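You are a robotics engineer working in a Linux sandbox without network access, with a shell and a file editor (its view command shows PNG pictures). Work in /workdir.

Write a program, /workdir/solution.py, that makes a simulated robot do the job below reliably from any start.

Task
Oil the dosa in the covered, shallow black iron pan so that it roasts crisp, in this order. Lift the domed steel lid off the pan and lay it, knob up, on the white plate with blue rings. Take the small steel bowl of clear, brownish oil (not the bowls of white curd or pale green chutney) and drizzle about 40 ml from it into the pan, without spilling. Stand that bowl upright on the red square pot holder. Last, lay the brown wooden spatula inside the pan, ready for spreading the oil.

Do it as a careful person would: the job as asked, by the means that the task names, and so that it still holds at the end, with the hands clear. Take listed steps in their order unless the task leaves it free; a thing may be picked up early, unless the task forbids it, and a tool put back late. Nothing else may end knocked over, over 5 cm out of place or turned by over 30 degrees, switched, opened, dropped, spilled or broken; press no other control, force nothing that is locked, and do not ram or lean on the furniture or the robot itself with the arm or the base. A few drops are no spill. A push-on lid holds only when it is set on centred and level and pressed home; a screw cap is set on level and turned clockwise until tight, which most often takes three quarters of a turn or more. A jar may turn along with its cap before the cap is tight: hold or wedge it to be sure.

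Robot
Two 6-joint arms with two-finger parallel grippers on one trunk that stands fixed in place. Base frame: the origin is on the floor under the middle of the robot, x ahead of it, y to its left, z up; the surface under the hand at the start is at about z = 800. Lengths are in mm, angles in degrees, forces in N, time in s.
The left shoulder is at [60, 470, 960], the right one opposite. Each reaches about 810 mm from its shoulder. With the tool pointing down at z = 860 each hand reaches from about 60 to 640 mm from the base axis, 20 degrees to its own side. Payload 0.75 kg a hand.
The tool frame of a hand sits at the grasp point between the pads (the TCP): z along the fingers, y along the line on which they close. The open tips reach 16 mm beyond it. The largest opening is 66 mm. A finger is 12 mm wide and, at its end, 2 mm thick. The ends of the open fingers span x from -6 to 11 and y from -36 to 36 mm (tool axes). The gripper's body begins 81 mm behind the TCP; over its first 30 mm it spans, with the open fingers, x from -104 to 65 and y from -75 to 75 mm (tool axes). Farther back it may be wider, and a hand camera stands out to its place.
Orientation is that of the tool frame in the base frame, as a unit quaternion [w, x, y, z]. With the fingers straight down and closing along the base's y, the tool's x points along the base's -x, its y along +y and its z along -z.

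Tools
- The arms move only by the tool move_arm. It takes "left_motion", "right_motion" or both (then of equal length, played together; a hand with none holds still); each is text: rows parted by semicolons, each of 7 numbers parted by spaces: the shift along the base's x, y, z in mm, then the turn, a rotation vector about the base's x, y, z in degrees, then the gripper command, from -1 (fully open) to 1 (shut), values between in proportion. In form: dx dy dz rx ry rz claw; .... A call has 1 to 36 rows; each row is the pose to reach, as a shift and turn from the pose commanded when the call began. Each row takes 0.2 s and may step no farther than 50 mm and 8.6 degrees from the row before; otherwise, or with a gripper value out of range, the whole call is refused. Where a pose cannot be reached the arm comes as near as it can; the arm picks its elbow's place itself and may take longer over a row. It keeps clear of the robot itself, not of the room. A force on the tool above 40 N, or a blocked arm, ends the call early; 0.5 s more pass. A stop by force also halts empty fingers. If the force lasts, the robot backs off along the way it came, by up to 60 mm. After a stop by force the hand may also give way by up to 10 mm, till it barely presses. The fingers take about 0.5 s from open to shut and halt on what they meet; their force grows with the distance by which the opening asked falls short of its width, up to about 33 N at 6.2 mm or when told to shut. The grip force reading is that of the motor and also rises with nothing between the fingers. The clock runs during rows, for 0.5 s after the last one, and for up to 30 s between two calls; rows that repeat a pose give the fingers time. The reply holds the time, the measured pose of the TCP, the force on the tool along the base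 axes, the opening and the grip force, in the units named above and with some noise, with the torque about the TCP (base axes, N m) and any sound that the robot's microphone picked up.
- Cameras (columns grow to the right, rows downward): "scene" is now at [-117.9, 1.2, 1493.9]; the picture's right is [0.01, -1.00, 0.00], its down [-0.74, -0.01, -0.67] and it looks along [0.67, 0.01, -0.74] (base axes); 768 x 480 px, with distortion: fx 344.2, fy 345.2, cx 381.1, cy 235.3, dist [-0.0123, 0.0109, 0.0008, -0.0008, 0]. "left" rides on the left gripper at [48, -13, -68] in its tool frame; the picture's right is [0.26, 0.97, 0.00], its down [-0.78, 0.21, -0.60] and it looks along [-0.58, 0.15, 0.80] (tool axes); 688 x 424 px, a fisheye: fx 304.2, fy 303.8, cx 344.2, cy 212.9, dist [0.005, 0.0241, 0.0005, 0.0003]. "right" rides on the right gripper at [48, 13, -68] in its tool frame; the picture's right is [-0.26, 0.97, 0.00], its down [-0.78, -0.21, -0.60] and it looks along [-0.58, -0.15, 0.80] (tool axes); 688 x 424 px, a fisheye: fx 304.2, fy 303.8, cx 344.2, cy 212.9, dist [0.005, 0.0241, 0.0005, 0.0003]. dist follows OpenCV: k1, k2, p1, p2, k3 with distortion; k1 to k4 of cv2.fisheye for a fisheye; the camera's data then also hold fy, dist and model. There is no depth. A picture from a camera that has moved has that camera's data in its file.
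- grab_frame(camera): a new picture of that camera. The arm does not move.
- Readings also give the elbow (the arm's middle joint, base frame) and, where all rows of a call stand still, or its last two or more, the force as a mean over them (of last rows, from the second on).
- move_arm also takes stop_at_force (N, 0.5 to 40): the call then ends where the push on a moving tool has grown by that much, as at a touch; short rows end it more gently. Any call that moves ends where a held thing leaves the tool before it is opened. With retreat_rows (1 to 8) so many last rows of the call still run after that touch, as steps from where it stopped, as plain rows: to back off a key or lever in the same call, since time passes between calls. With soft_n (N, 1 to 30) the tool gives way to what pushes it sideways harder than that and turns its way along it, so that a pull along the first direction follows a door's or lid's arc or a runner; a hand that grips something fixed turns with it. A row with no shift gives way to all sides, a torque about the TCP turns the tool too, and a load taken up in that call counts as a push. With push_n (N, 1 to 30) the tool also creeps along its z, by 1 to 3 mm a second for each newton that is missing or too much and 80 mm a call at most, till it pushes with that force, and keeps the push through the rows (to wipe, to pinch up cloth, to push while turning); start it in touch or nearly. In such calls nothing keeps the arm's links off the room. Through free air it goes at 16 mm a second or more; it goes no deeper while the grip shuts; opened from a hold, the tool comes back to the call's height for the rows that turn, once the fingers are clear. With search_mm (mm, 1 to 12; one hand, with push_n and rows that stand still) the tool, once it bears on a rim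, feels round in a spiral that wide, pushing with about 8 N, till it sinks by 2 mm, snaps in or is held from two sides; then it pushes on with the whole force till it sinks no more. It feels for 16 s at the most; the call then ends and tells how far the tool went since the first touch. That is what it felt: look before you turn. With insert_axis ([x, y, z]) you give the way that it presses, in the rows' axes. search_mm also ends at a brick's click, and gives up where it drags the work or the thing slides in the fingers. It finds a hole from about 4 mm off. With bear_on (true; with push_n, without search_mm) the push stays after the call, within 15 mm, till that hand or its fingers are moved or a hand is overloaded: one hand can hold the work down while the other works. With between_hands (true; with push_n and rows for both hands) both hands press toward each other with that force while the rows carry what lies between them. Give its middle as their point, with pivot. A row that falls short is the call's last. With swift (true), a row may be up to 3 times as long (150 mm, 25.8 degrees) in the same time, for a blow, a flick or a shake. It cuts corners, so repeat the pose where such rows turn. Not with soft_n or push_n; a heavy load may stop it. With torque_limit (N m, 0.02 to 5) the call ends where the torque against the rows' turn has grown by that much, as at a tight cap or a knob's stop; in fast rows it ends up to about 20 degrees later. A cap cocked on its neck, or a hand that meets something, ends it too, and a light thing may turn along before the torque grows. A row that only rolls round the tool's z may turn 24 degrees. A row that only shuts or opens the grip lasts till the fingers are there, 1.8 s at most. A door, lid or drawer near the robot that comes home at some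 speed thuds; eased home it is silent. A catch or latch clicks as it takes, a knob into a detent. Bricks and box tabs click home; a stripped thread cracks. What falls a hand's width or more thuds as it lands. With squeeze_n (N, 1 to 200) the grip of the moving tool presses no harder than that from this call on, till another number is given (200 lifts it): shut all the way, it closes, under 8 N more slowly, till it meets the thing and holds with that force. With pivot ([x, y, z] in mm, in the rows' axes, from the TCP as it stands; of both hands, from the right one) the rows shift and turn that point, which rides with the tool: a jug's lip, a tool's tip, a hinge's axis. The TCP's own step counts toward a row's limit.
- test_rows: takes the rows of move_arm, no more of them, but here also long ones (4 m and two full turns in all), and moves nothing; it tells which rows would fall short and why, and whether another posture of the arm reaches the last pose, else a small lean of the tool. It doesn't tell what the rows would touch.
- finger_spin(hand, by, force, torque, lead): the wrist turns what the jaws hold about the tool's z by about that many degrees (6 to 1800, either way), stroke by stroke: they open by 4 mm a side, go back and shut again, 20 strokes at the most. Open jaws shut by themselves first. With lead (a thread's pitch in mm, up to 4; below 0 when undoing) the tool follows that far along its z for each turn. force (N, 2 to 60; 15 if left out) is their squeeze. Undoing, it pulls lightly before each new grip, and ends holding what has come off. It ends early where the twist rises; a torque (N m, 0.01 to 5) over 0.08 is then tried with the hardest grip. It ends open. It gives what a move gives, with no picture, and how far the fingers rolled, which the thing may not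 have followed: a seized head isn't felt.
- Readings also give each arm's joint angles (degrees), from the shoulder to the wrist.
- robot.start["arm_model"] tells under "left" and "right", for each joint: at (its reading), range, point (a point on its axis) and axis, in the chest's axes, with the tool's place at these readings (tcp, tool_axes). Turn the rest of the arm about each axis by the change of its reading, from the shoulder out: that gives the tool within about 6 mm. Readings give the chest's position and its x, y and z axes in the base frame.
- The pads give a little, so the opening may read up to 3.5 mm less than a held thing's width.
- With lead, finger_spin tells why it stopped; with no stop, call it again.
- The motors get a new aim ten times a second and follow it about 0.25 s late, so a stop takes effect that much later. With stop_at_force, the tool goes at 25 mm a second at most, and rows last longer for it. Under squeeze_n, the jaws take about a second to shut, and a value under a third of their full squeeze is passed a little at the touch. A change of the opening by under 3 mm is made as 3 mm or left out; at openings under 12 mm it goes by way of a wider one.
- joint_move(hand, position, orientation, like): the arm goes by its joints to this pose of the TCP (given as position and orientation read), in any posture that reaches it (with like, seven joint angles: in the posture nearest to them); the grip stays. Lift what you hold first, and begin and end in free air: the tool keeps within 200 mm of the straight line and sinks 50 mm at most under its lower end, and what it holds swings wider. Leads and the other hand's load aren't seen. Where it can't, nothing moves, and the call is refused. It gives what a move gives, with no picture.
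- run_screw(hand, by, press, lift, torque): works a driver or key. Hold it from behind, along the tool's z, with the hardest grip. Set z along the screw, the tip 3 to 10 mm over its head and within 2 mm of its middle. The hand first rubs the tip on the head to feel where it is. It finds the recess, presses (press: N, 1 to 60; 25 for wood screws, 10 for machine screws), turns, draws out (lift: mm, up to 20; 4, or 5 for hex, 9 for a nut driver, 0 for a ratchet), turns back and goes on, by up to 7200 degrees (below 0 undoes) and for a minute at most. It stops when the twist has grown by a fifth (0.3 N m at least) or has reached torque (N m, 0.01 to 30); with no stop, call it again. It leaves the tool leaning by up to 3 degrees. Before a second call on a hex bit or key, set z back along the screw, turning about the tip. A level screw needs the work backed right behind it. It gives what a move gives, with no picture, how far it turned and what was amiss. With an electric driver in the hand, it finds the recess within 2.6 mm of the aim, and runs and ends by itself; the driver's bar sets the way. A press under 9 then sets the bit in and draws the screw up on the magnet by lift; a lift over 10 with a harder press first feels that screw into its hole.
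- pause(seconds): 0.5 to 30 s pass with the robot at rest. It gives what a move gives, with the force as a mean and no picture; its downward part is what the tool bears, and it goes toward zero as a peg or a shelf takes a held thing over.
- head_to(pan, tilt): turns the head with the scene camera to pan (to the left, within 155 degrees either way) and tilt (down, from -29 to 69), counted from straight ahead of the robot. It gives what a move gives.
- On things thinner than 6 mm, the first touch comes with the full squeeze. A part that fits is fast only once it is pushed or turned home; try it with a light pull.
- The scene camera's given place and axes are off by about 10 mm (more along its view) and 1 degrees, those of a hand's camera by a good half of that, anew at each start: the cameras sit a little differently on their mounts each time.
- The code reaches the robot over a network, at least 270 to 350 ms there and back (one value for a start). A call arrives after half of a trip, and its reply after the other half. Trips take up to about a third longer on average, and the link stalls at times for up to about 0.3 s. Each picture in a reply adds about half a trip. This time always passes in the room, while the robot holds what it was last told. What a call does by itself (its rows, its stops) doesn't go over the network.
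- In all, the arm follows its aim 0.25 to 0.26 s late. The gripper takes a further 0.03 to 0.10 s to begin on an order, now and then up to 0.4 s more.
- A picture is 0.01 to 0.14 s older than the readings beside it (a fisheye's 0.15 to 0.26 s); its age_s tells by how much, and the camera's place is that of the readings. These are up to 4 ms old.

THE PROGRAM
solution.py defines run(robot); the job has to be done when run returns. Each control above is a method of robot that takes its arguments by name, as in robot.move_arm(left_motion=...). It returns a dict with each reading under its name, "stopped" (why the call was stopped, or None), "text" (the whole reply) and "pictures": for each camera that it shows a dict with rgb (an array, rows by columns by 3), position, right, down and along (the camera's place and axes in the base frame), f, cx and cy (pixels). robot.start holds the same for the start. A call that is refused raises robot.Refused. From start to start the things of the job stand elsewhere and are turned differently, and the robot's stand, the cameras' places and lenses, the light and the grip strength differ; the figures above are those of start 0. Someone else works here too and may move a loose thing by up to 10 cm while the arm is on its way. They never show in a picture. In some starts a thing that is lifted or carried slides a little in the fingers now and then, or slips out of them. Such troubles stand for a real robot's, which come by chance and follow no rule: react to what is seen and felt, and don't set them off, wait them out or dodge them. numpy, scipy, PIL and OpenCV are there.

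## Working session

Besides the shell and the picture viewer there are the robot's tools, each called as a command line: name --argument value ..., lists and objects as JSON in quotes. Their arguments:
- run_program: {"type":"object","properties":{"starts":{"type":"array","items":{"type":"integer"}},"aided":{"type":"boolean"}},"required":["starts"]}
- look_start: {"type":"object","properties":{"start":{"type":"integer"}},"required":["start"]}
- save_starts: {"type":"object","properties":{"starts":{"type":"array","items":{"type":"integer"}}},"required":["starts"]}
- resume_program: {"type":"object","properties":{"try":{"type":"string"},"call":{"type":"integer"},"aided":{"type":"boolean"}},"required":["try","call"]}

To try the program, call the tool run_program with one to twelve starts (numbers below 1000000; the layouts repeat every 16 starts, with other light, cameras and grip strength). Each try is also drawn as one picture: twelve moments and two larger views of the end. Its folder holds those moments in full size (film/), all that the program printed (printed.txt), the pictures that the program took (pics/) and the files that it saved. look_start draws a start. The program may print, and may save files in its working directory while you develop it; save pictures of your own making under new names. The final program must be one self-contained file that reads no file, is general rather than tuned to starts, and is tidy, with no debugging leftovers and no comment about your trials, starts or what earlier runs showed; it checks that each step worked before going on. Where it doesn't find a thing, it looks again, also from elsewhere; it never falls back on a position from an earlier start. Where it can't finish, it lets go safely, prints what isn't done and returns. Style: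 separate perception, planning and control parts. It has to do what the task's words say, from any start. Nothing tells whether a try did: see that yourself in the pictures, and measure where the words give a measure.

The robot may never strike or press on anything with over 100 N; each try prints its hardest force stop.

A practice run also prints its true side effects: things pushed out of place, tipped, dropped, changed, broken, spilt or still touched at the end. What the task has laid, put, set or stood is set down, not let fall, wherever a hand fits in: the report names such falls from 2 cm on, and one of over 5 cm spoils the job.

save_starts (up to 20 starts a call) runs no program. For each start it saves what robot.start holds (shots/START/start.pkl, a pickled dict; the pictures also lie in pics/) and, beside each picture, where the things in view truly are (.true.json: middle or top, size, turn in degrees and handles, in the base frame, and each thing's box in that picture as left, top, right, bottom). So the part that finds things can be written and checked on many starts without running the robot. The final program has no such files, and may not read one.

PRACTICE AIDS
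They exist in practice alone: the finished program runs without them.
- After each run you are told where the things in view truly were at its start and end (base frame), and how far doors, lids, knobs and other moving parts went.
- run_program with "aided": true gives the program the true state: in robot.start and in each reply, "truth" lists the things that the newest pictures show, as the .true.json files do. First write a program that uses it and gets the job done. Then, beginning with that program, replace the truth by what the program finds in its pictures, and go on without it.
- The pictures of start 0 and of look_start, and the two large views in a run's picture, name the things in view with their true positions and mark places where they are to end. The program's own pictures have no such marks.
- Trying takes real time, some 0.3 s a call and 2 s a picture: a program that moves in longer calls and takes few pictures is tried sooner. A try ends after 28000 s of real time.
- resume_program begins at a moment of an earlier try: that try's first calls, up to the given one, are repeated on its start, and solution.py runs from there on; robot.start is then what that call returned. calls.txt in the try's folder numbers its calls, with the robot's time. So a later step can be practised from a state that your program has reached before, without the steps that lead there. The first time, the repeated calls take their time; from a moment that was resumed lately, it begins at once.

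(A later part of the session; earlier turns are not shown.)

```bash
cd /workdir; cat src/2b_things.py src/2c_oil.py
```

```text
# --------------------------------------------------------------------------------------
# Perception: the things of the job
# --------------------------------------------------------------------------------------
COUNTER = 800.0
WORKTOP = (at_height([500, -40], COUNTER), (380, 680))  # the middle and reach of a full search
COUNTER_POINTS = shift_grid([180, 560, 0], [20, 20, 1]) + [400, 0, COUNTER]
LID_RADIUS, LID_HEIGHT = 116.0, 824.0
KNOB_RADIUS, KNOB_RISE = 16.8, 56.5
BOWL_RADIUS, BOWL_DEPTH = 47.5, 61.0
PAN_RADIUS, PAN_RIM = 125.0, 826.0


def resampled(corners, count, density=(1, 1)):
    """Points on a closed polygon in the plane z = 0, spread with a density along x and along y."""
    corners = np.vstack([corners, corners[:1]])
    run = np.r_[0, np.cumsum(np.linalg.norm(np.diff(corners, axis=0) * density, axis=1))]
    at = np.linspace(0, run[-1], count, endpoint=False)
    return np.stack([np.interp(at, run, corners[:, 0]), np.interp(at, run, corners[:, 1]), 0 * at], 1)


def circle(radius, z=0.0, count=96):
    return ring([0, 0, z], radius, count=count)[0]


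def rounded_square(half, corner):
    points = circle(corner)
    return resampled((points + np.sign(points + 1e-6) * (half - corner))[:, :2], 96)


def mirrored(side):
    side = np.array(side, float)
    return resampled(np.vstack([side * [1, -1], side[::-1]]), 120, (1, 4))


class Thing(NamedTuple):
    """How a thing looks: its outline (anticlockwise) at its height, the turn after which that
    repeats, the image in which it is lighter than its ground, and a test of its colours."""
    name: str
    outline: np.ndarray
    height: float
    image: Callable
    looks_right: Callable
    contrast: float
    least_support: float = 0.5
    period: float = 0.0
    rounding: float = 0.0

    def edges(self, pose, eye=None):
        """The outline's points, tangents and inward directions, as it shows to an eye."""
        tangents = unit(np.roll(self.outline, -1, 0) - np.roll(self.outline, 1, 0)) @ pose.R.T
        points, inward = pose.out(self.outline), np.cross(pose.R[:, 2], tangents)
        if eye is not None:
            grazed = unit(np.cross(tangents, eye - points))
            points = points + self.rounding * (inward + grazed)
        return points, tangents, inward


def step_across(view, image, pose, inner, outer):
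    return view.typical(image, pose.out(inner)) - view.typical(image, pose.out(outer))


def is_ringed_plate(view, pose):
    blueness = view.tint(BLUE, RED, 0.5)
    rings = max(step_across(view, blueness, pose, circle(r), circle(128 if r < 120 else 90))
                for r in range(98, 126, 2))
    return step_across(view, view.shade(), pose, circle(114), circle(142)) > 0.8 and rings > 0.0


def has_knob(view, pose):
    return step_across(view, view.shade(), pose, circle(6, KNOB_RISE), circle(70, 25)) < -0.45


def crowns_dome(view, pose):
    """A dark knob with bright, colourless steel all round it."""
    dome = pose.out(np.vstack([circle(60, -28), circle(80, -36), circle(100, -46)]))
    shade = view.shade()
    return (view.typical(shade, dome, 0.05) - view.typical(shade, pose.out(circle(7))) > 0.3
            and view.typical(redness(view), dome) < 0.1)


def is_red(view, pose):
    return step_across(view, view.tint(RED, GREEN), pose, circle(52), circle(100)) > 0.45


def is_wooden(view, pose):
    handle = np.linspace([-100, 0, 0], [100, 0, 0], 40)
    beside = np.vstack([handle + [0, 28, 0], handle - [0, 28, 0]])
    return 0.08 < step_across(view, redness(view), pose, handle, beside) < 0.6


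def holds_oil(view, pose):
    """Yellow-brown where the bowl's floor shows, yellower there than the far wall and the
    outside, and darker than curd or chutney would be."""
    nearer = unit(view.pose.p - pose.p) * [1, 1, 0]
    floor, far_wall, outside = (pose.p + circle(r) + nearer * d for r, d in ((15, 28), (5, -46), (6, 80)))
    yellowness, shade = view.tint(RED, BLUE), view.shade()
    plain = max(view.typical(yellowness, far_wall), view.typical(yellowness, outside))
    return (view.typical(yellowness, floor, 0.7) - plain > 0.1
            and abs(view.typical(view.tint(RED, GREEN), floor) - 0.1) < 0.25
            and view.typical(shade, pose.out(circle(30))) - view.typical(shade, COUNTER_POINTS) < 0.8)


def is_dosa(view, pose):
    return (step_across(view, view.tint(RED, BLUE), pose, circle(70), circle(110, 10)) > 0.2
            and step_across(view, view.tint(RED, GREEN), pose, circle(70), circle(110, 10)) < 0.45
            and step_across(view, view.shade(), pose, circle(70), circle(110, 10)) > 0.5)


def redness(view):
    tint = view.tint(RED, GREEN)
    return np.clip(tint - view.typical(tint, COUNTER_POINTS), 0, 1)


def darkness(view):
    return -view.shade()


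PLATE = Thing("plate", circle(130), 823, View.shade, is_ringed_plate, 0.12, 0.6)
LID = Thing("lid", circle(LID_RADIUS), LID_HEIGHT, View.shade, has_knob, 0.08, 0.6)
KNOB = Thing("lid's knob", circle(KNOB_RADIUS, count=48), LID_HEIGHT + KNOB_RISE, darkness,
             crowns_dome, 0.1, rounding=4.0)
BOWL = Thing("oil bowl", circle(BOWL_RADIUS), COUNTER + BOWL_DEPTH, View.shade, holds_oil, 0.05)
DOSA = Thing("pan with the dosa", circle(94), 806, View.shade, is_dosa, 0.12, 0.3)
HOLDER = Thing("pot holder", rounded_square(70, 36), 807, redness, is_red, 0.06, period=90, rounding=4.0)
SPATULA = Thing("spatula", mirrored([(-113, 5), (-50, 6.5), (53, 7.5), (78, 16.5), (108, 19), (113, 15)]),
                807, redness, is_wooden, 0.025, 0.45, period=360, rounding=5.0)


def likely_places(view, image, thing, near, reach, yaw):
    """Places and turns at which a thing's outline matches the picture, seen from above."""
    step = 2.0
    half = int(np.abs(thing.outline).max() * 1.3 / step) + 2
    xs, ys = (np.arange(-r - half * step, r + half * step, step) for r in reach)
    places = np.stack(np.meshgrid(xs, ys, 0.0, indexing="ij"), -1)[:, :, 0] + near
    pixels = view.project(places)
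    seen = cv2.erode(view.shows(pixels).astype(np.float32), np.ones((3, 3)))
    slopes = np.gradient(cv2.GaussianBlur(view.sample(image, pixels), (0, 0), 1.2))
    size = np.hypot(*slopes) + 1e-6
    layers = [slope * seen * np.tanh(size / (0.6 * thing.contrast)) / size for slope in slopes] + [seen]
    yaws = np.arange(0, max(thing.period, 1), 6.0) if yaw is None else yaw + np.arange(-24, 25, 4.0)
    scores = []
    for each in yaws:
        points, _, inward = thing.edges(Pose(np.zeros(3), turn([0, 0, each])))
        cells = tuple(np.round(points[:, :2] / step).astype(int).T + half)
        sums = []
        for layer, weight in zip(layers, (inward[:, 0], inward[:, 1], 1.0)):
            kernel = np.zeros((2 * half + 1,) * 2, np.float32)
            np.add.at(kernel, cells, weight)
            sums.append(cv2.filter2D(layer, -1, kernel)[half:-half, half:-half])
        scores.append((sums[0] + sums[1]) / np.maximum(sums[2], 0.45 * len(points)))
    places = places[half:-half, half:-half].reshape(-1, 3)
    best, turns = np.max(scores, 0).ravel(), yaws[np.argmax(scores, 0).ravel()]
    return [Found(places[i], UP, best[i], turns[i]) for i in peaks(places, best, 200, 20.0)
            if best[i] > 0.15]


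def fit_thing(view, image, thing, guess, reaches, tilt=2.0):
    """Fits a thing's outline. A hand's view tells its distance and tilt as well; from the head,
    its distance is better taken from the height at which it lies."""
    sight = unit(guess.centre - view.pose.p)
    spread = np.array([30, 30, 10, tilt, tilt, 5] if view.fisheye else [30, 30, 12, 0.3, 0.3, 5])

    def placed(x):
        return Found(guess.centre + [x[0], x[1], 0] + x[2] * sight, turn([x[3], x[4], 0]) @ guess.axis,
                     0.0, guess.yaw + x[5] * (thing.period > 0))

    x, support = fit_outline(view, image, lambda x: thing.edges(placed(x).pose, view.pose.p),
                             np.zeros(6), spread, reaches, thing.contrast)
    return placed(x * [1, 1, view.fisheye, 1, 1, 1])._replace(support=support)


def follow_up(view, thing, guess, reach, tilt=3.0):
    """The best fit of a thing near a guess in a hand's view; reach is across and along the sight."""
    sight = unit(guess.centre - view.pose.p)
    across = unit(np.cross(sight, guess.axis + [0.01, 0.0, 0.0]))
    distance = np.linalg.norm(guess.centre - view.pose.p)
    step = max(2.2 * distance / view.focal[0], reach[0] / 24)
    steps = [step, step, step * distance / np.abs(thing.outline).max()]
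    shifts = shift_grid([reach[0], *reach], steps, np.stack([across, np.cross(sight, across), sight], 1))
    image = thing.image(view)
    coarse = cv2.GaussianBlur(image, (0, 0), 1.0)
    guesses = []
    for lean in (-tilt, 0, tilt):
        leaning = guess._replace(axis=turn(across * lean) @ guess.axis)
        outline = [part[::2] for part in thing.edges(leaning.pose, view.pose.p)]
        scores = shift_scores(view, coarse, outline, shifts, thing.contrast)
        guesses += [leaning._replace(centre=guess.centre + shifts[i], support=scores[i])
                    for i in peaks(shifts, scores, 3, 3 * step)]
    guesses.sort(key=lambda found: -found.support)
    return max((fit_thing(view, image, thing, each, (5, 3.5, 2.5, 1.5), tilt) for each in guesses[:5]),
               key=lambda found: found.support)


def find(view, thing, near=WORKTOP[0], reach=WORKTOP[1], yaw=None):
    """The best place within reach of a point at which the picture shows a thing, or None."""
    image = thing.image(view)
    places = likely_places(view, image, thing, at_height(near, thing.height), reach, yaw)
    alike = (place for place in places if thing.looks_right(view, place.pose))
    reaches = (10, 6, 4, 2.5, 1.5) if view.fisheye else (5, 3, 2, 1.5)
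    fits = [fit_thing(view, image, thing, place, reaches) for place in islice(alike, 6)]
    for found in sorted(fits, key=lambda fit: -fit.support):
        if found.support >= thing.least_support and thing.looks_right(view, found.pose):
            return found
    return None


# --------------------------------------------------------------------------------------
# Perception: the held bowl and the oil in it, seen from the side
# --------------------------------------------------------------------------------------
def arc(first, last, step=4.0):
    """Level unit vectors through a range of headings."""
    return np.array([toward(heading) for heading in np.arange(first, last + 0.1, step)])


def wall_radius(depth):
    """The bowl's outer radius at a depth under its rim."""
    return 44.5 - 0.082 * depth


def facing(bowl, eye):
    """The bowl's frame, with x toward an eye. The other hand's fingers are on its y side."""
    across = unit(np.cross(bowl.axis, eye - bowl.centre))
    return Pose(bowl.centre, np.stack([np.cross(across, bowl.axis), across, bowl.axis], 1))


RIM_ARC, NEAR_ARC, HEEL_ARC, OIL_ARC = arc(-216, 56), arc(-60, 52), arc(-68, 60), arc(148, 236, 1.5)


def bowl_outline(bowl, eye):
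    """Both edges of the bright rim, and the dark heel and sides against the dosa."""
    pose = facing(bowl, eye)
    eye = pose.into(eye)
    heel = HEEL_ARC * 37.0 - 48.9 * UP
    grazed = unit(np.cross(np.cross(UP, HEEL_ARC), eye - heel))
    parts = [(RIM_ARC * BOWL_RADIUS, np.cross(UP, RIM_ARC), -RIM_ARC),
             (NEAR_ARC * 44.6, np.cross(UP, NEAR_ARC), NEAR_ARC),
             (heel + 3.4 * grazed, np.cross(UP, HEEL_ARC), grazed)]
    for side, top in ((-1, 18), (1, 36)):
        depths = np.arange(top, 48, 3.0)[:, None]
        outward = toward(side * np.degrees(np.arccos(wall_radius(0) / max(eye[0], 50)))) + 0 * depths
        parts.append((outward * wall_radius(depths) - depths * UP, UP + 0 * depths, outward))
    points, tangents, light_side = map(np.vstack, zip(*parts))
    return pose.out(points), tangents @ pose.R.T, light_side @ pose.R.T


def fit_held_bowl(view, guess):
    def placed(x):
        return guess._replace(centre=guess.centre + x[:3], axis=turn([x[3], x[4], 0]) @ guess.axis)

    x, support = fit_outline(view, view.shade(), lambda x: bowl_outline(placed(x), view.pose.p),
                             np.zeros(5), np.array([15, 15, 15, 8, 8]), (4, 3, 2, 1.5, 1.5), 0.05)
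    return placed(x)._replace(support=support)


def find_held_bowl(view, guess):
    """The bowl's pose near a guess of it, which may be well off if the bowl has slid."""
    sight = unit(guess.centre - view.pose.p)
    across = unit(np.cross(sight, UP))
    shifts = shift_grid([39, 39, 30], [1.5, 1.5, 7.5], np.stack([across, np.cross(sight, across), sight], 1))
    guesses = []
    for roll in (-7, 0, 7):
        for pitch in (-14, -7, 0, 7, 14):
            leaning = guess._replace(axis=turn(across * pitch + np.cross(UP, across) * roll) @ guess.axis)
            outline = [part[::3] for part in bowl_outline(leaning, view.pose.p)]
            scores = shift_scores(view, view.shade(1.3), outline, shifts, 0.05)
            guesses += [leaning._replace(centre=guess.centre + shifts[i], support=scores[i])
                        for i in peaks(shifts, scores, 2, 6.0)]
    guesses.sort(key=lambda found: -found.support)
    return max((fit_held_bowl(view, each) for each in guesses[:6]), key=lambda found: found.support)


def oil_line(pose, depth, up):
    """Where a surface with the normal up, at a depth on the bowl's axis, meets the far wall."""
    up = up @ pose.R
    depths = (depth + wall_radius(depth) * (OIL_ARC @ up) / up[2])[:, None]
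    points = OIL_ARC * (wall_radius(depths) - 0.7) - depths * UP
    return pose.out(points), np.cross(UP, OIL_ARC) @ pose.R.T, np.tile(pose.R[:, 2], (len(points), 1))


class Oil(NamedTuple):
    """The oil's surface: its depth under the middle of the rim, and its normal."""
    depth: float
    up: np.ndarray
    support: float


def find_oil(view, bowl):
    """The line under which the far wall turns darker and yellower."""
    pose, shade, yellowness = facing(bowl, view.pose.p), view.shade(), view.tint(GREEN, BLUE)

    def up(slope):
        return turn(slope * unit(pose.R[:, 0] * [1, 1, 0])) @ UP

    depths, guesses = np.arange(2, 52, 0.5), []
    for slope in np.arange(-6, 6.1, 1.5):
        pixels = view.project(np.array([oil_line(pose, depth, up(slope))[0] for depth in depths]))
        light, yellow = view.sample(shade, pixels), np.median(view.sample(yellowness, pixels), 1)
        drop = np.mean(np.tanh((np.roll(light, 2, 0) - np.roll(light, -2, 0)) / 0.1), 1)
        tinged = np.roll(yellow, -12) - np.roll(yellow, 4)
        scores = (drop + np.tanh(tinged / 0.1))[10:-14]
        guesses.append((scores.max(), depths[10 + np.argmax(scores)], slope))
    _, depth, slope = max(guesses)
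    x, support = fit_outline(view, shade, lambda x: oil_line(pose, depth + x[0], up(x[1])),
                             [0, slope], np.array([5.0, 3.0]), (2, 1.5, 1.5), 0.025)
    return Oil(depth + x[0], up(x[1]), support)
```

```bash
cd /workdir; cat src/3a_arm.py src/3b_poses.py src/4_control.py
```

```text
# --------------------------------------------------------------------------------------
# Planning: the arm and its paths
# --------------------------------------------------------------------------------------
MAX_ROWS = 36
EMPTY_OPENING = 1.5
# Paces: mean mm and degrees for each row.
BRISK, STEADY, GENTLE, CREEP = (28.0, 5.0), (14.0, 3.0), (6.0, 1.5), (2.5, 0.6)


class Arm:
    """The three joints that carry the wrist: waist, shoulder and elbow."""

    def __init__(self, start, name):
        model = start["arm_model"][name]
        shoulder, elbow, wrist = (np.array(model["point"][i], float) for i in (1, 3, 5))
        self.shoulder = shoulder + start["chest position"]
        self.upper = np.linalg.norm(elbow - shoulder)
        self.fore = np.linalg.norm(wrist - elbow)
        self.hand = np.linalg.norm(model["tcp"] - wrist)

    def to_wrist(self, pose):
        return pose.out([0, 0, -self.hand]) - self.shoulder

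    def spare(self, pose):
        """How much farther the wrist could stretch."""
        return self.upper + self.fore - np.linalg.norm(self.to_wrist(pose))

    def bearing(self, point):
        return heading_of(point - self.shoulder)

    def angles(self, pose):
        """Heading, the upper arm's dip and the elbow's bend."""
        wrist = self.to_wrist(pose)
        a, b = self.upper, self.fore
        d = min(np.linalg.norm(wrist), a + b - 1e-3)
        dip = -np.arcsin(wrist[2] / np.linalg.norm(wrist)) - np.arccos((a*a + d*d - b*b) / (2*a*d))
        bend = np.arccos((d*d - a*a - b*b) / (2*a*b))
        return np.r_[heading_of(wrist), np.degrees([dip, bend])]

    def lead(self, pose, slack):
        """How far each joint's aim must lie ahead of it: friction and, at the shoulder, sag."""
        reach = np.linalg.norm(self.to_wrist(pose)[:2])
        play = np.array([0.15, np.interp(reach, [250, 600], [0.65, 1.1]), 0.25])
        return play * slack - [0, np.interp(reach, [250, 600], [0.0, 0.7]), 0]

    def nudged(self, pose, by):
        """The pose after the three joints have turned a little."""
        heading, dip, _ = self.angles(pose)
        axis = toward(heading + 90)
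        elbow = self.shoulder + turn(axis * dip) @ toward(heading) * self.upper
        pose = pose.turned(axis * by[2], elbow).turned(axis * by[1], self.shoulder)
        return pose.turned(UP * by[0], self.shoulder)


def straight_path(start, goal, pace, pivot=(0, 0, 0)):
    """Poses that carry a point of the tool along a straight line, easing in and out."""
    a, b = start.out(pivot), goal.out(pivot)
    spin = turn_vector(goal.R @ start.R.T)
    count = int(max(np.linalg.norm(b - a) / pace[0], np.linalg.norm(spin) / pace[1])) + 1
    path = []
    for t in np.arange(1, count + 1) / count:
        share = t - 0.6 * np.sin(2 * np.pi * t) / (2 * np.pi)
        R = turn(spin * share) @ start.R
        path.append(Pose(a + share * (b - a) - R @ np.asarray(pivot, float), R))
    return path


# --------------------------------------------------------------------------------------
# Planning: where the hands go
# --------------------------------------------------------------------------------------
HEAD_TILT = 47.0
LID_LIFT = 32.0
BOWL_HEADING = 45.0  # the right hand comes at the bowl from the robot's right
BOWL_OPENING = 40.0
BOWL_SAG = 7.0  # how far the bowl rolls in the fingers as they take its weight
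POUR_HEADING, POUR_HEIGHT = 85.0, 896.0


def rest_pose(hand):
    return Pose(np.array([300.0, 460.0 * hand.side, 1120.0]), tool_axes(0, 20))


def wall_poses(hand):
    """Poses in which the fingers stand out against the bare wall."""
    y, headings = (400.0, (-12, -28)) if hand.side > 0 else (-310.0, (30, 46))
    return [Pose(np.array([395.0, y, 1220.0]), tool_axes(heading, 72)) for heading in headings]


def search_poses(hand):
    """Poses from which a hand's camera sees its half of the counter."""
    return [Pose(np.array([x, y * hand.side, 1080.0]), tool_axes(-heading * hand.side, 12))
            for x, y, heading in ((260, 400, 0), (300, 140, 30), (480, 220, 25))]


def standing_off(pose, back, up):
    """A pose drawn back, against the way the fingers lean, and up."""
    return pose.shifted(up * UP - back * unit(np.cross(pose.R[:, 1], UP)))


def knob_grip(hand, knob):
    pose = hand.leaning(knob + [0, 0, 25], hand.arm.bearing(knob), 15)
    return Pose(knob - [0, 0, 1], pose.R)


def bowl_grip(hand, rim):
    """One finger inside and one outside the wall on the bowl's left. The more the fingers have
    to lean, the less deep they can go before the inner one meets the rim behind it."""
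    wall = rim + 45 * toward(BOWL_HEADING + 90) - 3 * toward(BOWL_HEADING)
    pose = hand.leaning(wall, BOWL_HEADING, 45, 23)
    return pose.shifted((0.6 * (angle_between(pose.R[:, 2], -UP) - 45) - 8.5) * UP)


def upright(centre, heading):
    return Pose(np.asarray(centre, float), turn([0, 0, heading]))


def tipped(bowl, angle):
    """A bowl tipped about its lip, which lies opposite the fingers."""
    return bowl.turned(angle * bowl.R[:, 0], bowl.out([0, -BOWL_RADIUS, 0]))


def pouring_place(dosa):
    """The oil runs down the outer wall, so the lip stands a little beyond the dosa's middle."""
    return upright(at_height(dosa + 32 * toward(POUR_HEADING + 90), POUR_HEIGHT), POUR_HEADING)


def watch_pose(hand, rim):
    """The left camera looks into the held bowl from the side, clear of the other hand."""
    axes = tool_axes(POUR_HEADING - 167, 27)
    return Pose(rim + 160 * toward(POUR_HEADING + 15) + 145 * UP - axes @ hand.mount.p, axes)


# --------------------------------------------------------------------------------------
# Control: hands and head
# --------------------------------------------------------------------------------------
class Trouble(Exception):
    """Something went wrong with a step; it may be worth another try."""


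class Hand:
    """One arm with its gripper and camera, steered in closed loop on its readings."""

    def __init__(self, body, name):
        self.body, self.name = body, name
        self.side = 1 if name == "left" else -1
        self.arm = Arm(body.robot.start, name)
        self.mount = STATED_MOUNT[name]
        self.skew = np.eye(3)  # turns the tool's read axes into its true ones
        self.slack = np.zeros(3)  # where waist, shoulder and elbow stand in their play, -1 to 1
        self.claw = -1.0
        self.load = None  # the name of what the fingers hold
        self.held = None  # its pose in the tool frame

    def reading(self, what):
        return self.body.readings[f"{self.name}_{what}"]

    @property
    def pose(self):
        w, x, y, z = self.reading("orientation")
        return Pose(np.array(self.reading("position"), float),
                    self.skew @ Rotation.from_quat([x, y, z, w]).as_matrix())

    @property
    def opening(self):
        return self.reading("grip_width")

    def as_read(self, pose):
        return Pose(pose.p, self.skew.T @ pose.R)

    def leaning(self, point, heading, least, spare=20.0):
        """The pose at a point with the smallest lean that leaves the arm some stretch to spare."""
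        for lean in np.arange(least, 66.0):
            pose = Pose(np.asarray(point, float), tool_axes(heading, lean))
            if self.arm.spare(self.as_read(pose)) >= spare:
                break
        return pose

    def picture(self):
        return View(self.body.robot.grab_frame(camera=self.name)["pictures"][self.name])

    def look(self):
        view = self.picture()
        read = view.pose.then(STATED_MOUNT[self.name].inverse())
        view.pose = Pose(read.p, self.skew @ read.R).then(self.mount)
        view.hidden = finger_mask(view, self.mount, self.opening)
        return view

    def level_by(self, found):
        """Learns the hand's true tilt from a level thing that it has just seen; returns its place."""
        correction, tcp = swing(found.axis, UP), self.pose.p
        self.skew = correction @ self.skew
        return found._replace(centre=tcp + correction @ (found.centre - tcp), axis=UP)

    def _rows(self, path):
        """Rows for a path, led by the play of every joint that changes its direction."""
        start = self.as_read(self.pose)
        angles, slack = self.arm.angles(start), self.slack
        lead = self.arm.lead(start, slack)
        rows, last = [], np.zeros(6)
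        for pose in map(self.as_read, path):
            ahead = self.arm.angles(pose)
            slack = np.clip(slack + (ahead - angles) / 0.1, -1, 1)
            angles = ahead
            led = self.arm.nudged(pose, self.arm.lead(pose, slack) - lead)
            row = np.r_[led.p - start.p, turn_vector(led.R @ start.R.T)]
            parts = int(max(np.linalg.norm(row[:3] - last[:3]) / 48,
                            np.linalg.norm(row[3:] - last[3:]) / 8.3)) + 1
            rows += [last + (row - last) * k / parts for k in range(1, parts + 1)]
            last = row
        return rows, slack

    def _play(self, rows, **options):
        """Runs rows in as many calls as they need; tells why they were stopped, if they were."""
        done, stopped = np.zeros(6), None
        for first in range(0, len(rows), MAX_ROWS):
            chunk = rows[first:first + MAX_ROWS]
            text = ";".join(" ".join(f"{v:.2f}" for v in (
                *(row[:3] - done[:3]), *turn_vector(turn(row[3:]) @ turn(done[3:]).T), self.claw))
                for row in chunk)
            stopped = self.body.call("move_arm", **{f"{self.name}_motion": text}, **options).get("stopped")
            if self.load and self.opening < EMPTY_OPENING:
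                lost, self.load = self.load, None
                raise Trouble(f"the {lost} slipped out of the fingers")
            if stopped:
                break
            done = chunk[-1]
        return stopped

    def follow(self, path, rest=1, **options):
        rows, self.slack = self._rows(path)
        return self._play(rows + [rows[-1]] * rest, **options)

    def move(self, goal, pace=BRISK, pivot=(0, 0, 0)):
        stopped = self.follow(straight_path(self.pose, goal, pace, pivot))
        if stopped:
            raise Trouble(f"the {self.name} arm was stopped: {stopped}")

    def reach(self, goal, pace=BRISK, pivot=(0, 0, 0), within=2.5, tries=4):
        """Moves to a pose and corrects till the readings agree with it."""
        for _ in range(tries):
            self.move(goal, pace, pivot)
            if (np.linalg.norm(self.pose.p - goal.p) < within and
                    np.linalg.norm(turn_vector(self.pose.R @ goal.R.T)) < 0.5 * within):
                break

    @property
    def load_pose(self):
        return self.pose.then(self.held)

    def carry(self, goal, pace, within=4.0, tries=2):
        """Takes the load to a pose."""
        self.reach(goal.then(self.held.inverse()), pace, self.held.p, within, tries)

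    def lower(self, gap):
        """Sets the load down on what lies about gap below it.

        The soft joints tell the touch better than the force reading does: the hand stays behind
        its aim, and presses with about a newton for each millimetre of that lag."""
        floor = self.pose.p[2] - gap - 30
        self.move(self.pose.shifted(-(gap - 4) * UP), GENTLE)
        sunk = []
        while len(sunk) < 3 or sum(sunk[-3:]) > 3.0:
            if self.pose.p[2] < floor:
                raise Trouble(f"there is nothing under the {self.load}")
            height = self.pose.p[2]
            self.move(self.pose.shifted(-3.5 * UP), CREEP)
            sunk.append(height - self.pose.p[2])
        self._play([np.r_[0, 0, 6.0, 0, 0, 0]] * 2)

    def set_opening(self, width):
        self.claw = float(np.clip(1 - 2 * width / FULL_OPENING, -1, 1))
        self._play([np.zeros(6)] * 3)

    def grasp(self, name, narrowest, widest):
        self.set_opening(0)
        if not narrowest <= self.opening <= widest:
            raise Trouble(f"the fingers missed the {name}")
        self.load = name

    def release(self, width=FULL_OPENING):
        self.load = None
        self.set_opening(width)


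class Body:
    """The robot: two hands, the head's camera and the newest readings."""

    def __init__(self, robot):
        self.robot = robot
        self.readings = dict(robot.start)
        self.left, self.right = Hand(self, "left"), Hand(self, "right")

    def call(self, tool, **arguments):
        reply = getattr(self.robot, tool)(**arguments)
        self.readings.update(reply)
        return reply

    def look(self):
        return View(self.robot.grab_frame(camera="scene")["pictures"]["scene"])
```

```bash
cd /workdir; cat src/5_job.py; echo -------; cat dev/e9.py; echo ------; cat dev/devlog.py; echo -----; cat dev/build.sh; cat dev/io_.py dev/mounts.py dev/mont.py
```

```text
# --------------------------------------------------------------------------------------
# Control: the steps of the job
# --------------------------------------------------------------------------------------
class Job:
    def __init__(self, robot):
        self.body = Body(robot)
        self.left, self.right = self.body.left, self.body.right

    def rest(self, hand):
        """Lifts a hand clear of the counter and takes it out of the head's view."""
        if np.linalg.norm(hand.pose.p - rest_pose(hand).p) > 40:
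            if hand.pose.p[2] < 990:
                hand.move(Pose(at_height(hand.pose.p, 1000), hand.pose.R), STEADY)
            hand.move(rest_pose(hand))

    def wake(self):
        """Finds out how each hand's camera sits."""
        self.body.call("head_to", pan=0, tilt=HEAD_TILT)
        for hand in (self.left, self.right):
            self.rest(hand)
            best = 0.6
            for pose in wall_poses(hand):
                hand.move(pose)
                mount, support = measure_mount(hand.picture(), hand.name, hand.opening)
                log("mount", hand.name, mount.p - STATED_MOUNT[hand.name].p, support)  #DEV
                if support > best:
                    hand.mount, best = mount, support
                if best > 0.92:
                    break
            self.rest(hand)

    def outlooks(self):
        """Views of the counter, from the head first and then from each free hand."""
        yield self.body.look()
        free = [hand for hand in (self.right, self.left) if not hand.load]
        for hand in free:
            self.rest(hand)
        for pan in (-20, 20, 0):
            self.body.call("head_to", pan=pan, tilt=HEAD_TILT)
            yield self.body.look()
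        if len(free) == 2:
            for hand in free:
                for pose in search_poses(hand):
                    hand.move(pose)
                    yield hand.look()
                self.rest(hand)

    def locate(self, *things):
        """The place of the first of some things that can be seen."""
        for view in self.outlooks():
            for thing in things:
                found = find(view, thing)
                if found:
                    log("located", thing.name, found)  #DEV
                    return found
        raise Trouble(f"the {things[0].name} was not found")

    def sight(self, hand, thing, near, reach, yaw=None):
        """Finds a level thing in a hand's picture, and the hand's own tilt by it."""
        found = find(hand.look(), thing, near, (reach, reach), yaw)
        log("sighted", thing.name, found)  #DEV
        if not found:
            raise Trouble(f"the {thing.name} is not where it was seen")
        return hand.level_by(found)

    def home_in(self, hand, thing, found, grip_of, back, up, tilt):
        """Hovers off a thing till the hand's camera finds it where it was expected."""
        for _ in range(4):
            hand.reach(standing_off(grip_of(found), back, up), STEADY, within=4, tries=2)
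            seen = follow_up(hand.look(), thing, found, (24, 16), tilt)
            log("homing", thing.name, seen)  #DEV
            if seen.support < 0.65:
                break
            if np.linalg.norm(seen.centre - found.centre) < 10:
                return seen
            found = seen._replace(axis=UP)
        raise Trouble(f"the {thing.name} is not where it was seen")

    # The lid ---------------------------------------------------------------------------
    def take_lid(self, knob):
        hand = self.left
        hand.move(standing_off(knob_grip(hand, knob.centre), 50, 120))
        view = hand.look()
        lid = find(view, LID, knob.centre, (130, 130))
        if lid:
            knob = hand.level_by(lid)
            knob = knob._replace(centre=knob.centre + KNOB_RISE * UP)
        else:
            knob = follow_up(view, KNOB, knob, (45, 25), 0.7)
        knob = self.home_in(hand, KNOB, knob, lambda found: knob_grip(hand, found.centre), 0, 38, 0.7)
        hand.reach(knob_grip(hand, knob.centre), GENTLE)
        hand.grasp("lid", 22, 40)
        hand.reach(hand.pose.shifted([0, 0, LID_LIFT]), GENTLE, within=5, tries=2)

    def move_lid(self):
        hand = self.left
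        self.rest(hand)
        plate = self.locate(PLATE)
        knob = self.locate(LID, KNOB)
        knob = knob._replace(centre=at_height(knob.centre, KNOB.height))
        heading = hand.arm.bearing((plate.centre + knob.centre) / 2)
        over_plate = hand.leaning(at_height(plate.centre, KNOB.height + LID_LIFT), heading, 15)
        hand.move(standing_off(over_plate, 70, 110))
        goal = self.sight(hand, PLATE, plate.centre, 130).centre + (KNOB_RISE + LID_LIFT) * UP
        skew = hand.skew
        self.take_lid(knob)
        hand.skew = skew
        hand.move(Pose(goal - [25, 0, 0], over_plate.R), STEADY)
        hand.reach(Pose(goal, over_plate.R), STEADY, within=4)
        self.body.look()  #DEV
        hand.lower(LID_LIFT)
        hand.release()
        self.rest(hand)

    # The oil ---------------------------------------------------------------------------
    def take_bowl(self):
        hand = self.right
        self.rest(hand)
        bowl = self.locate(BOWL)
        hand.move(Pose(np.minimum(bowl.centre + [-130, -60, 165], [570, 0, 1100]), tool_axes(35, 25)))
        bowl = self.sight(hand, BOWL, bowl.centre, 160)
        hand.set_opening(BOWL_OPENING)

        def grip_of(found):
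            return bowl_grip(hand, found.centre)

        bowl = hand.level_by(self.home_in(hand, BOWL, bowl, grip_of, 45, 75, 2))
        bowl = self.home_in(hand, BOWL, bowl, grip_of, 10, 36, 1)
        grip = grip_of(bowl)
        hand.reach(standing_off(grip, 0, 22), GENTLE, within=3)
        hand.reach(grip, GENTLE, within=3, tries=3)
        hand.look()  #DEV
        hand.grasp("bowl", 2, 12)
        hand.held = Pose(hand.pose.into(bowl.centre), hand.pose.R.T @ turn([0, 0, BOWL_HEADING]))
        hand.held = hand.held.turned(BOWL_SAG * hand.held.R[:, 0], np.zeros(3))
        hand.carry(upright(bowl.centre + 25 * UP, BOWL_HEADING), GENTLE)
        hand.look()  #DEV
        hand.carry(upright(bowl.centre + [-120, -15, 28], BOWL_HEADING + 10), GENTLE, tries=1)


-------
def run(robot):
    J=Job(robot); B=J.body; L,R=J.left,J.right
    J.wake(); J.move_lid()
    pan=J.locate(DOSA)
    J.take_bowl()
    up=pouring_place(pan.centre)
    w=watch_pose(L,up.p)
    L.move(Pose(w.p+[0,0,10],tool_axes(POUR_HEADING-167,5))); L.look()
    L.reach(w,STEADY,within=5,tries=2); L.look()
    R.carry(Pose(up.p+[30,-25,6],up.R),(9,1.5),tries=1); R.carry(up,GENTLE); log('STATE',repr(R.held.p.tolist()),repr(R.held.R.tolist()),repr(R.skew.tolist()),repr(L.skew.tolist()),up.p)
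    L.look(); L.look()
    tr=lambda: robot.truth['steel oil bowl']
    for d,t in (([6,0,0],[3,0,0]),([0,6,-4],[0,3,0]),([-6,-4,4],[-3,-3,0])):
        R.carry(Pose(up.p+d,turn(t)@up.R),GENTLE,tries=1); L.look()
    R.carry(up,GENTLE); L.look()
    for a in (25,28,31,34):
        R.carry(tipped(up,a-6),(6,2),tries=1); R.carry(tipped(up,a),CREEP,within=1,tries=2)
        log('TILT',a,angle_between(R.load_pose.R[:,2],UP)); L.look(); B.call('pause',seconds=4); L.look()
        R.carry(up,(8,3)); B.call('pause',seconds=2); L.look()
    J.rest(L)
    h=J.locate(HOLDER)
    hd=R.arm.bearing(h.centre)+35
    R.carry(upright(at_height(up.p,906),85),GENTLE,tries=1)
    R.carry(upright(at_height(h.centre,898),hd),(9,1.5)); B.look()
    R.lower(25); R.release(BOWL_OPENING); R.look()
    c=R.load_pose.p
    R.move(standing_off(R.pose,15,45),GENTLE); R.look()
    R.move(Pose(c+[0,0,65]-74*toward(hd-25),tool_axes(hd,45)),STEADY); R.look()
    J.rest(R); B.look()
------

# ---- development wrapper: logs every call ----
import pickle as _pk, traceback as _tb, time as _time
np.set_printoptions(precision=1, suppress=True, linewidth=200)
_LOG = open('log.txt', 'w')
def _fmt(x):
    if isinstance(x, Found): return f'<{x.centre} tilt {x.axis[:2]*57.3} sup {x.support:.2f} yaw {x.yaw:.0f}>'
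    return str(round(x, 2)) if isinstance(x, (float, np.floating)) else str(x)
def log(*a):
    _LOG.write(' '.join(map(_fmt, a)) + '\n'); _LOG.flush()
WATCH = ['steel oil bowl']
class _Spy:
    def __init__(s, robot):
        s._r = robot; s.start = robot.start; s.Refused = robot.Refused; s.n = 0; s.truth = {}; s.last = robot.start
        s._truth(robot.start)
    def _truth(s, r):
        for o in r.get('truth') or []: s.truth[o['name']] = o
    def __getattr__(s, name):
        def f(**k):
            s.n += 1
            r = getattr(s._r, name)(**k); s._truth(r)
            if name == 'grab_frame':
                cam = k['camera']; p = dict(r['pictures'][cam])
                cv2.imwrite(f'v{s.n:03d}_{cam}.png', np.asarray(p.pop('rgb'))[..., ::-1])
                _pk.dump((p, {a: b for a, b in s.last.items() if a not in ('pictures', 'truth', 'text')}, r.get('truth')), open(f'v{s.n:03d}_{cam}.pkl', 'wb'))
                log(f'  #{s.n} pic {cam}', *[(o['name'][:9], o['centre'], o.get('tilt')) for o in r.get('truth') or [] if o['name'] in WATCH])
            else:
                if 'time' in r: s.last = r
                hs = [h for h in ('left', 'right') if h + '_motion' in k] or ['right']
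                for h in hs:
                    if h + '_position' not in r: log(f'  #{s.n}', name, r.get('text')); continue
                    w, x, y, z = r[h + '_orientation']; R = Rotation.from_quat([x, y, z, w]).as_matrix()
                    extra = [l for l in r['text'].split('\n') if not l.startswith(('time', 'left', 'right', 'chest', 'head'))]
                    log(f'  #{s.n}', name[:4], h[0], len(k.get(h + '_motion', '').split(';')), 't', r['time'], r[h + '_position'], 'hd %.1f lean %.1f yz %.1f' % (heading_of(R[:, 1]) - 90, angle_between(R[:, 2], -UP), np.degrees(np.arcsin(R[2, 1]))),
                        'F', r[h + '_ft_force'], 'w', r[h + '_grip_width'], r[h + '_grasp_force'], 'q', [round(v) for i, v in enumerate(r[h + '_joint angles']) if i != 2], (r['stopped'] or '')[:70], *[e for e in extra if not e.startswith('stopped')])
            return r
        return f
_real_run = run
def run(robot):
    try: _real_run(_Spy(robot))
    except Exception:
        log(_tb.format_exc()); print(_tb.format_exc().splitlines()[-1][:150])
-----
#!/bin/bash
# build.sh final | dev | <experiment file>
cd /workdir
case $1 in
 final) cat src/[1-5]*.py | grep -v '#DEV$' > solution.py;;
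 dev) cat src/[1-5]*.py dev/devlog.py > solution.py;;
 *) cat src/[1-5]*.py $1 dev/devlog.py > solution.py;;
esac
cat src/[1-5]*.py | grep -v '#DEV$' > dev/sol.py
python3 -m py_compile solution.py dev/sol.py
import sys,json,pickle,glob,os; sys.path.insert(0,'/workdir/dev')
import numpy as np,cv2
np.set_printoptions(precision=1,suppress=True,linewidth=200)
def loadp(path):
    p=json.load(open(path+'.json')); p['rgb']=cv2.imread(path+'.png')[...,::-1].copy(); return p
def zoom(rgb,box,s,gain=1.0,gamma=1.0):
    x0,y0,x1,y1=box
    im=cv2.resize(rgb[y0:y1,x0:x1,::-1],None,fx=s,fy=s,interpolation=cv2.INTER_CUBIC)
    return np.clip((np.clip(im,0,255)/255.)**gamma*255*gain,0,255).astype(np.uint8).copy()
def dots(im,uv,box,s,col=(0,255,0),r=1):
    for u,v in np.reshape(uv,(-1,2)):
        if np.isfinite(u) and abs(u)<1e4 and abs(v)<1e4: cv2.circle(im,(int((u-box[0]+.5)*s),int((v-box[1]+.5)*s)),r,col,-1)
def grid(ims,cols):
    h=max(i.shape[0] for i in ims);w=max(i.shape[1] for i in ims)
    ims=[cv2.copyMakeBorder(i,0,h-i.shape[0],0,w-i.shape[1],0) for i in ims]
    while len(ims)%cols: ims.append(ims[0]*0)
    return np.vstack([np.hstack(ims[i:i+cols]) for i in range(0,len(ims),cols)])
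def loadv(path,mount=None):
    """a view saved by the dev wrapper"""
    import sol
    path=glob.glob(path+'*.pkl')[0][:-4]
    p,rd,truth=pickle.load(open(path+'.pkl','rb')); p['rgb']=cv2.imread(path+'.png')[...,::-1].copy()
    v=sol.View(p); h=path.split('_')[-1]; v.rd=rd; v.truth={o['name']:o for o in truth or []}; v.name=os.path.basename(path)
    if h!='scene': hand_view(v,h,mount,rd[h+'_grip_width'])
    return v
def hand_view(v,h,mount,w):
    import sol
    v.tool=v.pose.then(sol.STATED_MOUNT[h].inverse())
    if mount is not None:
        v.pose=v.tool.then(mount); v.hidden=sol.finger_mask(v,mount,w)
    return v
from io_ import *
import sol
def mounts(d):
    f=d+'/mounts.pkl'
    if not os.path.exists(f):
        out={}
        for h in ('left','right'):
            fits=[]
            for p in sorted(glob.glob(d+f'/v*_{h}.pkl'))[:1]:
                fits.append(sol.measure_mount(loadv(p[:-4]),h,66))
            m=max(fits,key=lambda f:f[1])[0]; out[h]=(m.p,m.R)
        pickle.dump(out,open(f,'wb'))
    return {h:sol.Pose(*m) for h,m in pickle.load(open(f,'rb')).items()}
def lv(d,pre):
    f=glob.glob(d+'/'+pre+'*.pkl')[0][:-4]; h=f.split('_')[-1]
    return loadv(f,None if h=='scene' else mounts(d)[h])
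import sys,cv2,numpy as np,glob,os
# mont.py out cols scale dir names...
out,cols,sc,d=sys.argv[1],int(sys.argv[2]),float(sys.argv[3]),sys.argv[4]
ims=[]
for n in sys.argv[5:]:
    for f in sorted(glob.glob(os.path.join(d,n+'*.png'))):
        im=cv2.imread(f)
        im=cv2.resize(im,(int(688*sc),int(424*sc)),interpolation=cv2.INTER_AREA if sc<1 else cv2.INTER_CUBIC)
        cv2.putText(im,os.path.basename(f)[:-4],(3,14),0,0.5,(0,255,255),1)
        ims.append(im)
while len(ims)%cols: ims.append(ims[0]*0)
cv2.imwrite(out,np.vstack([np.hstack(ims[i:i+cols]) for i in range(0,len(ims),cols)]))
```

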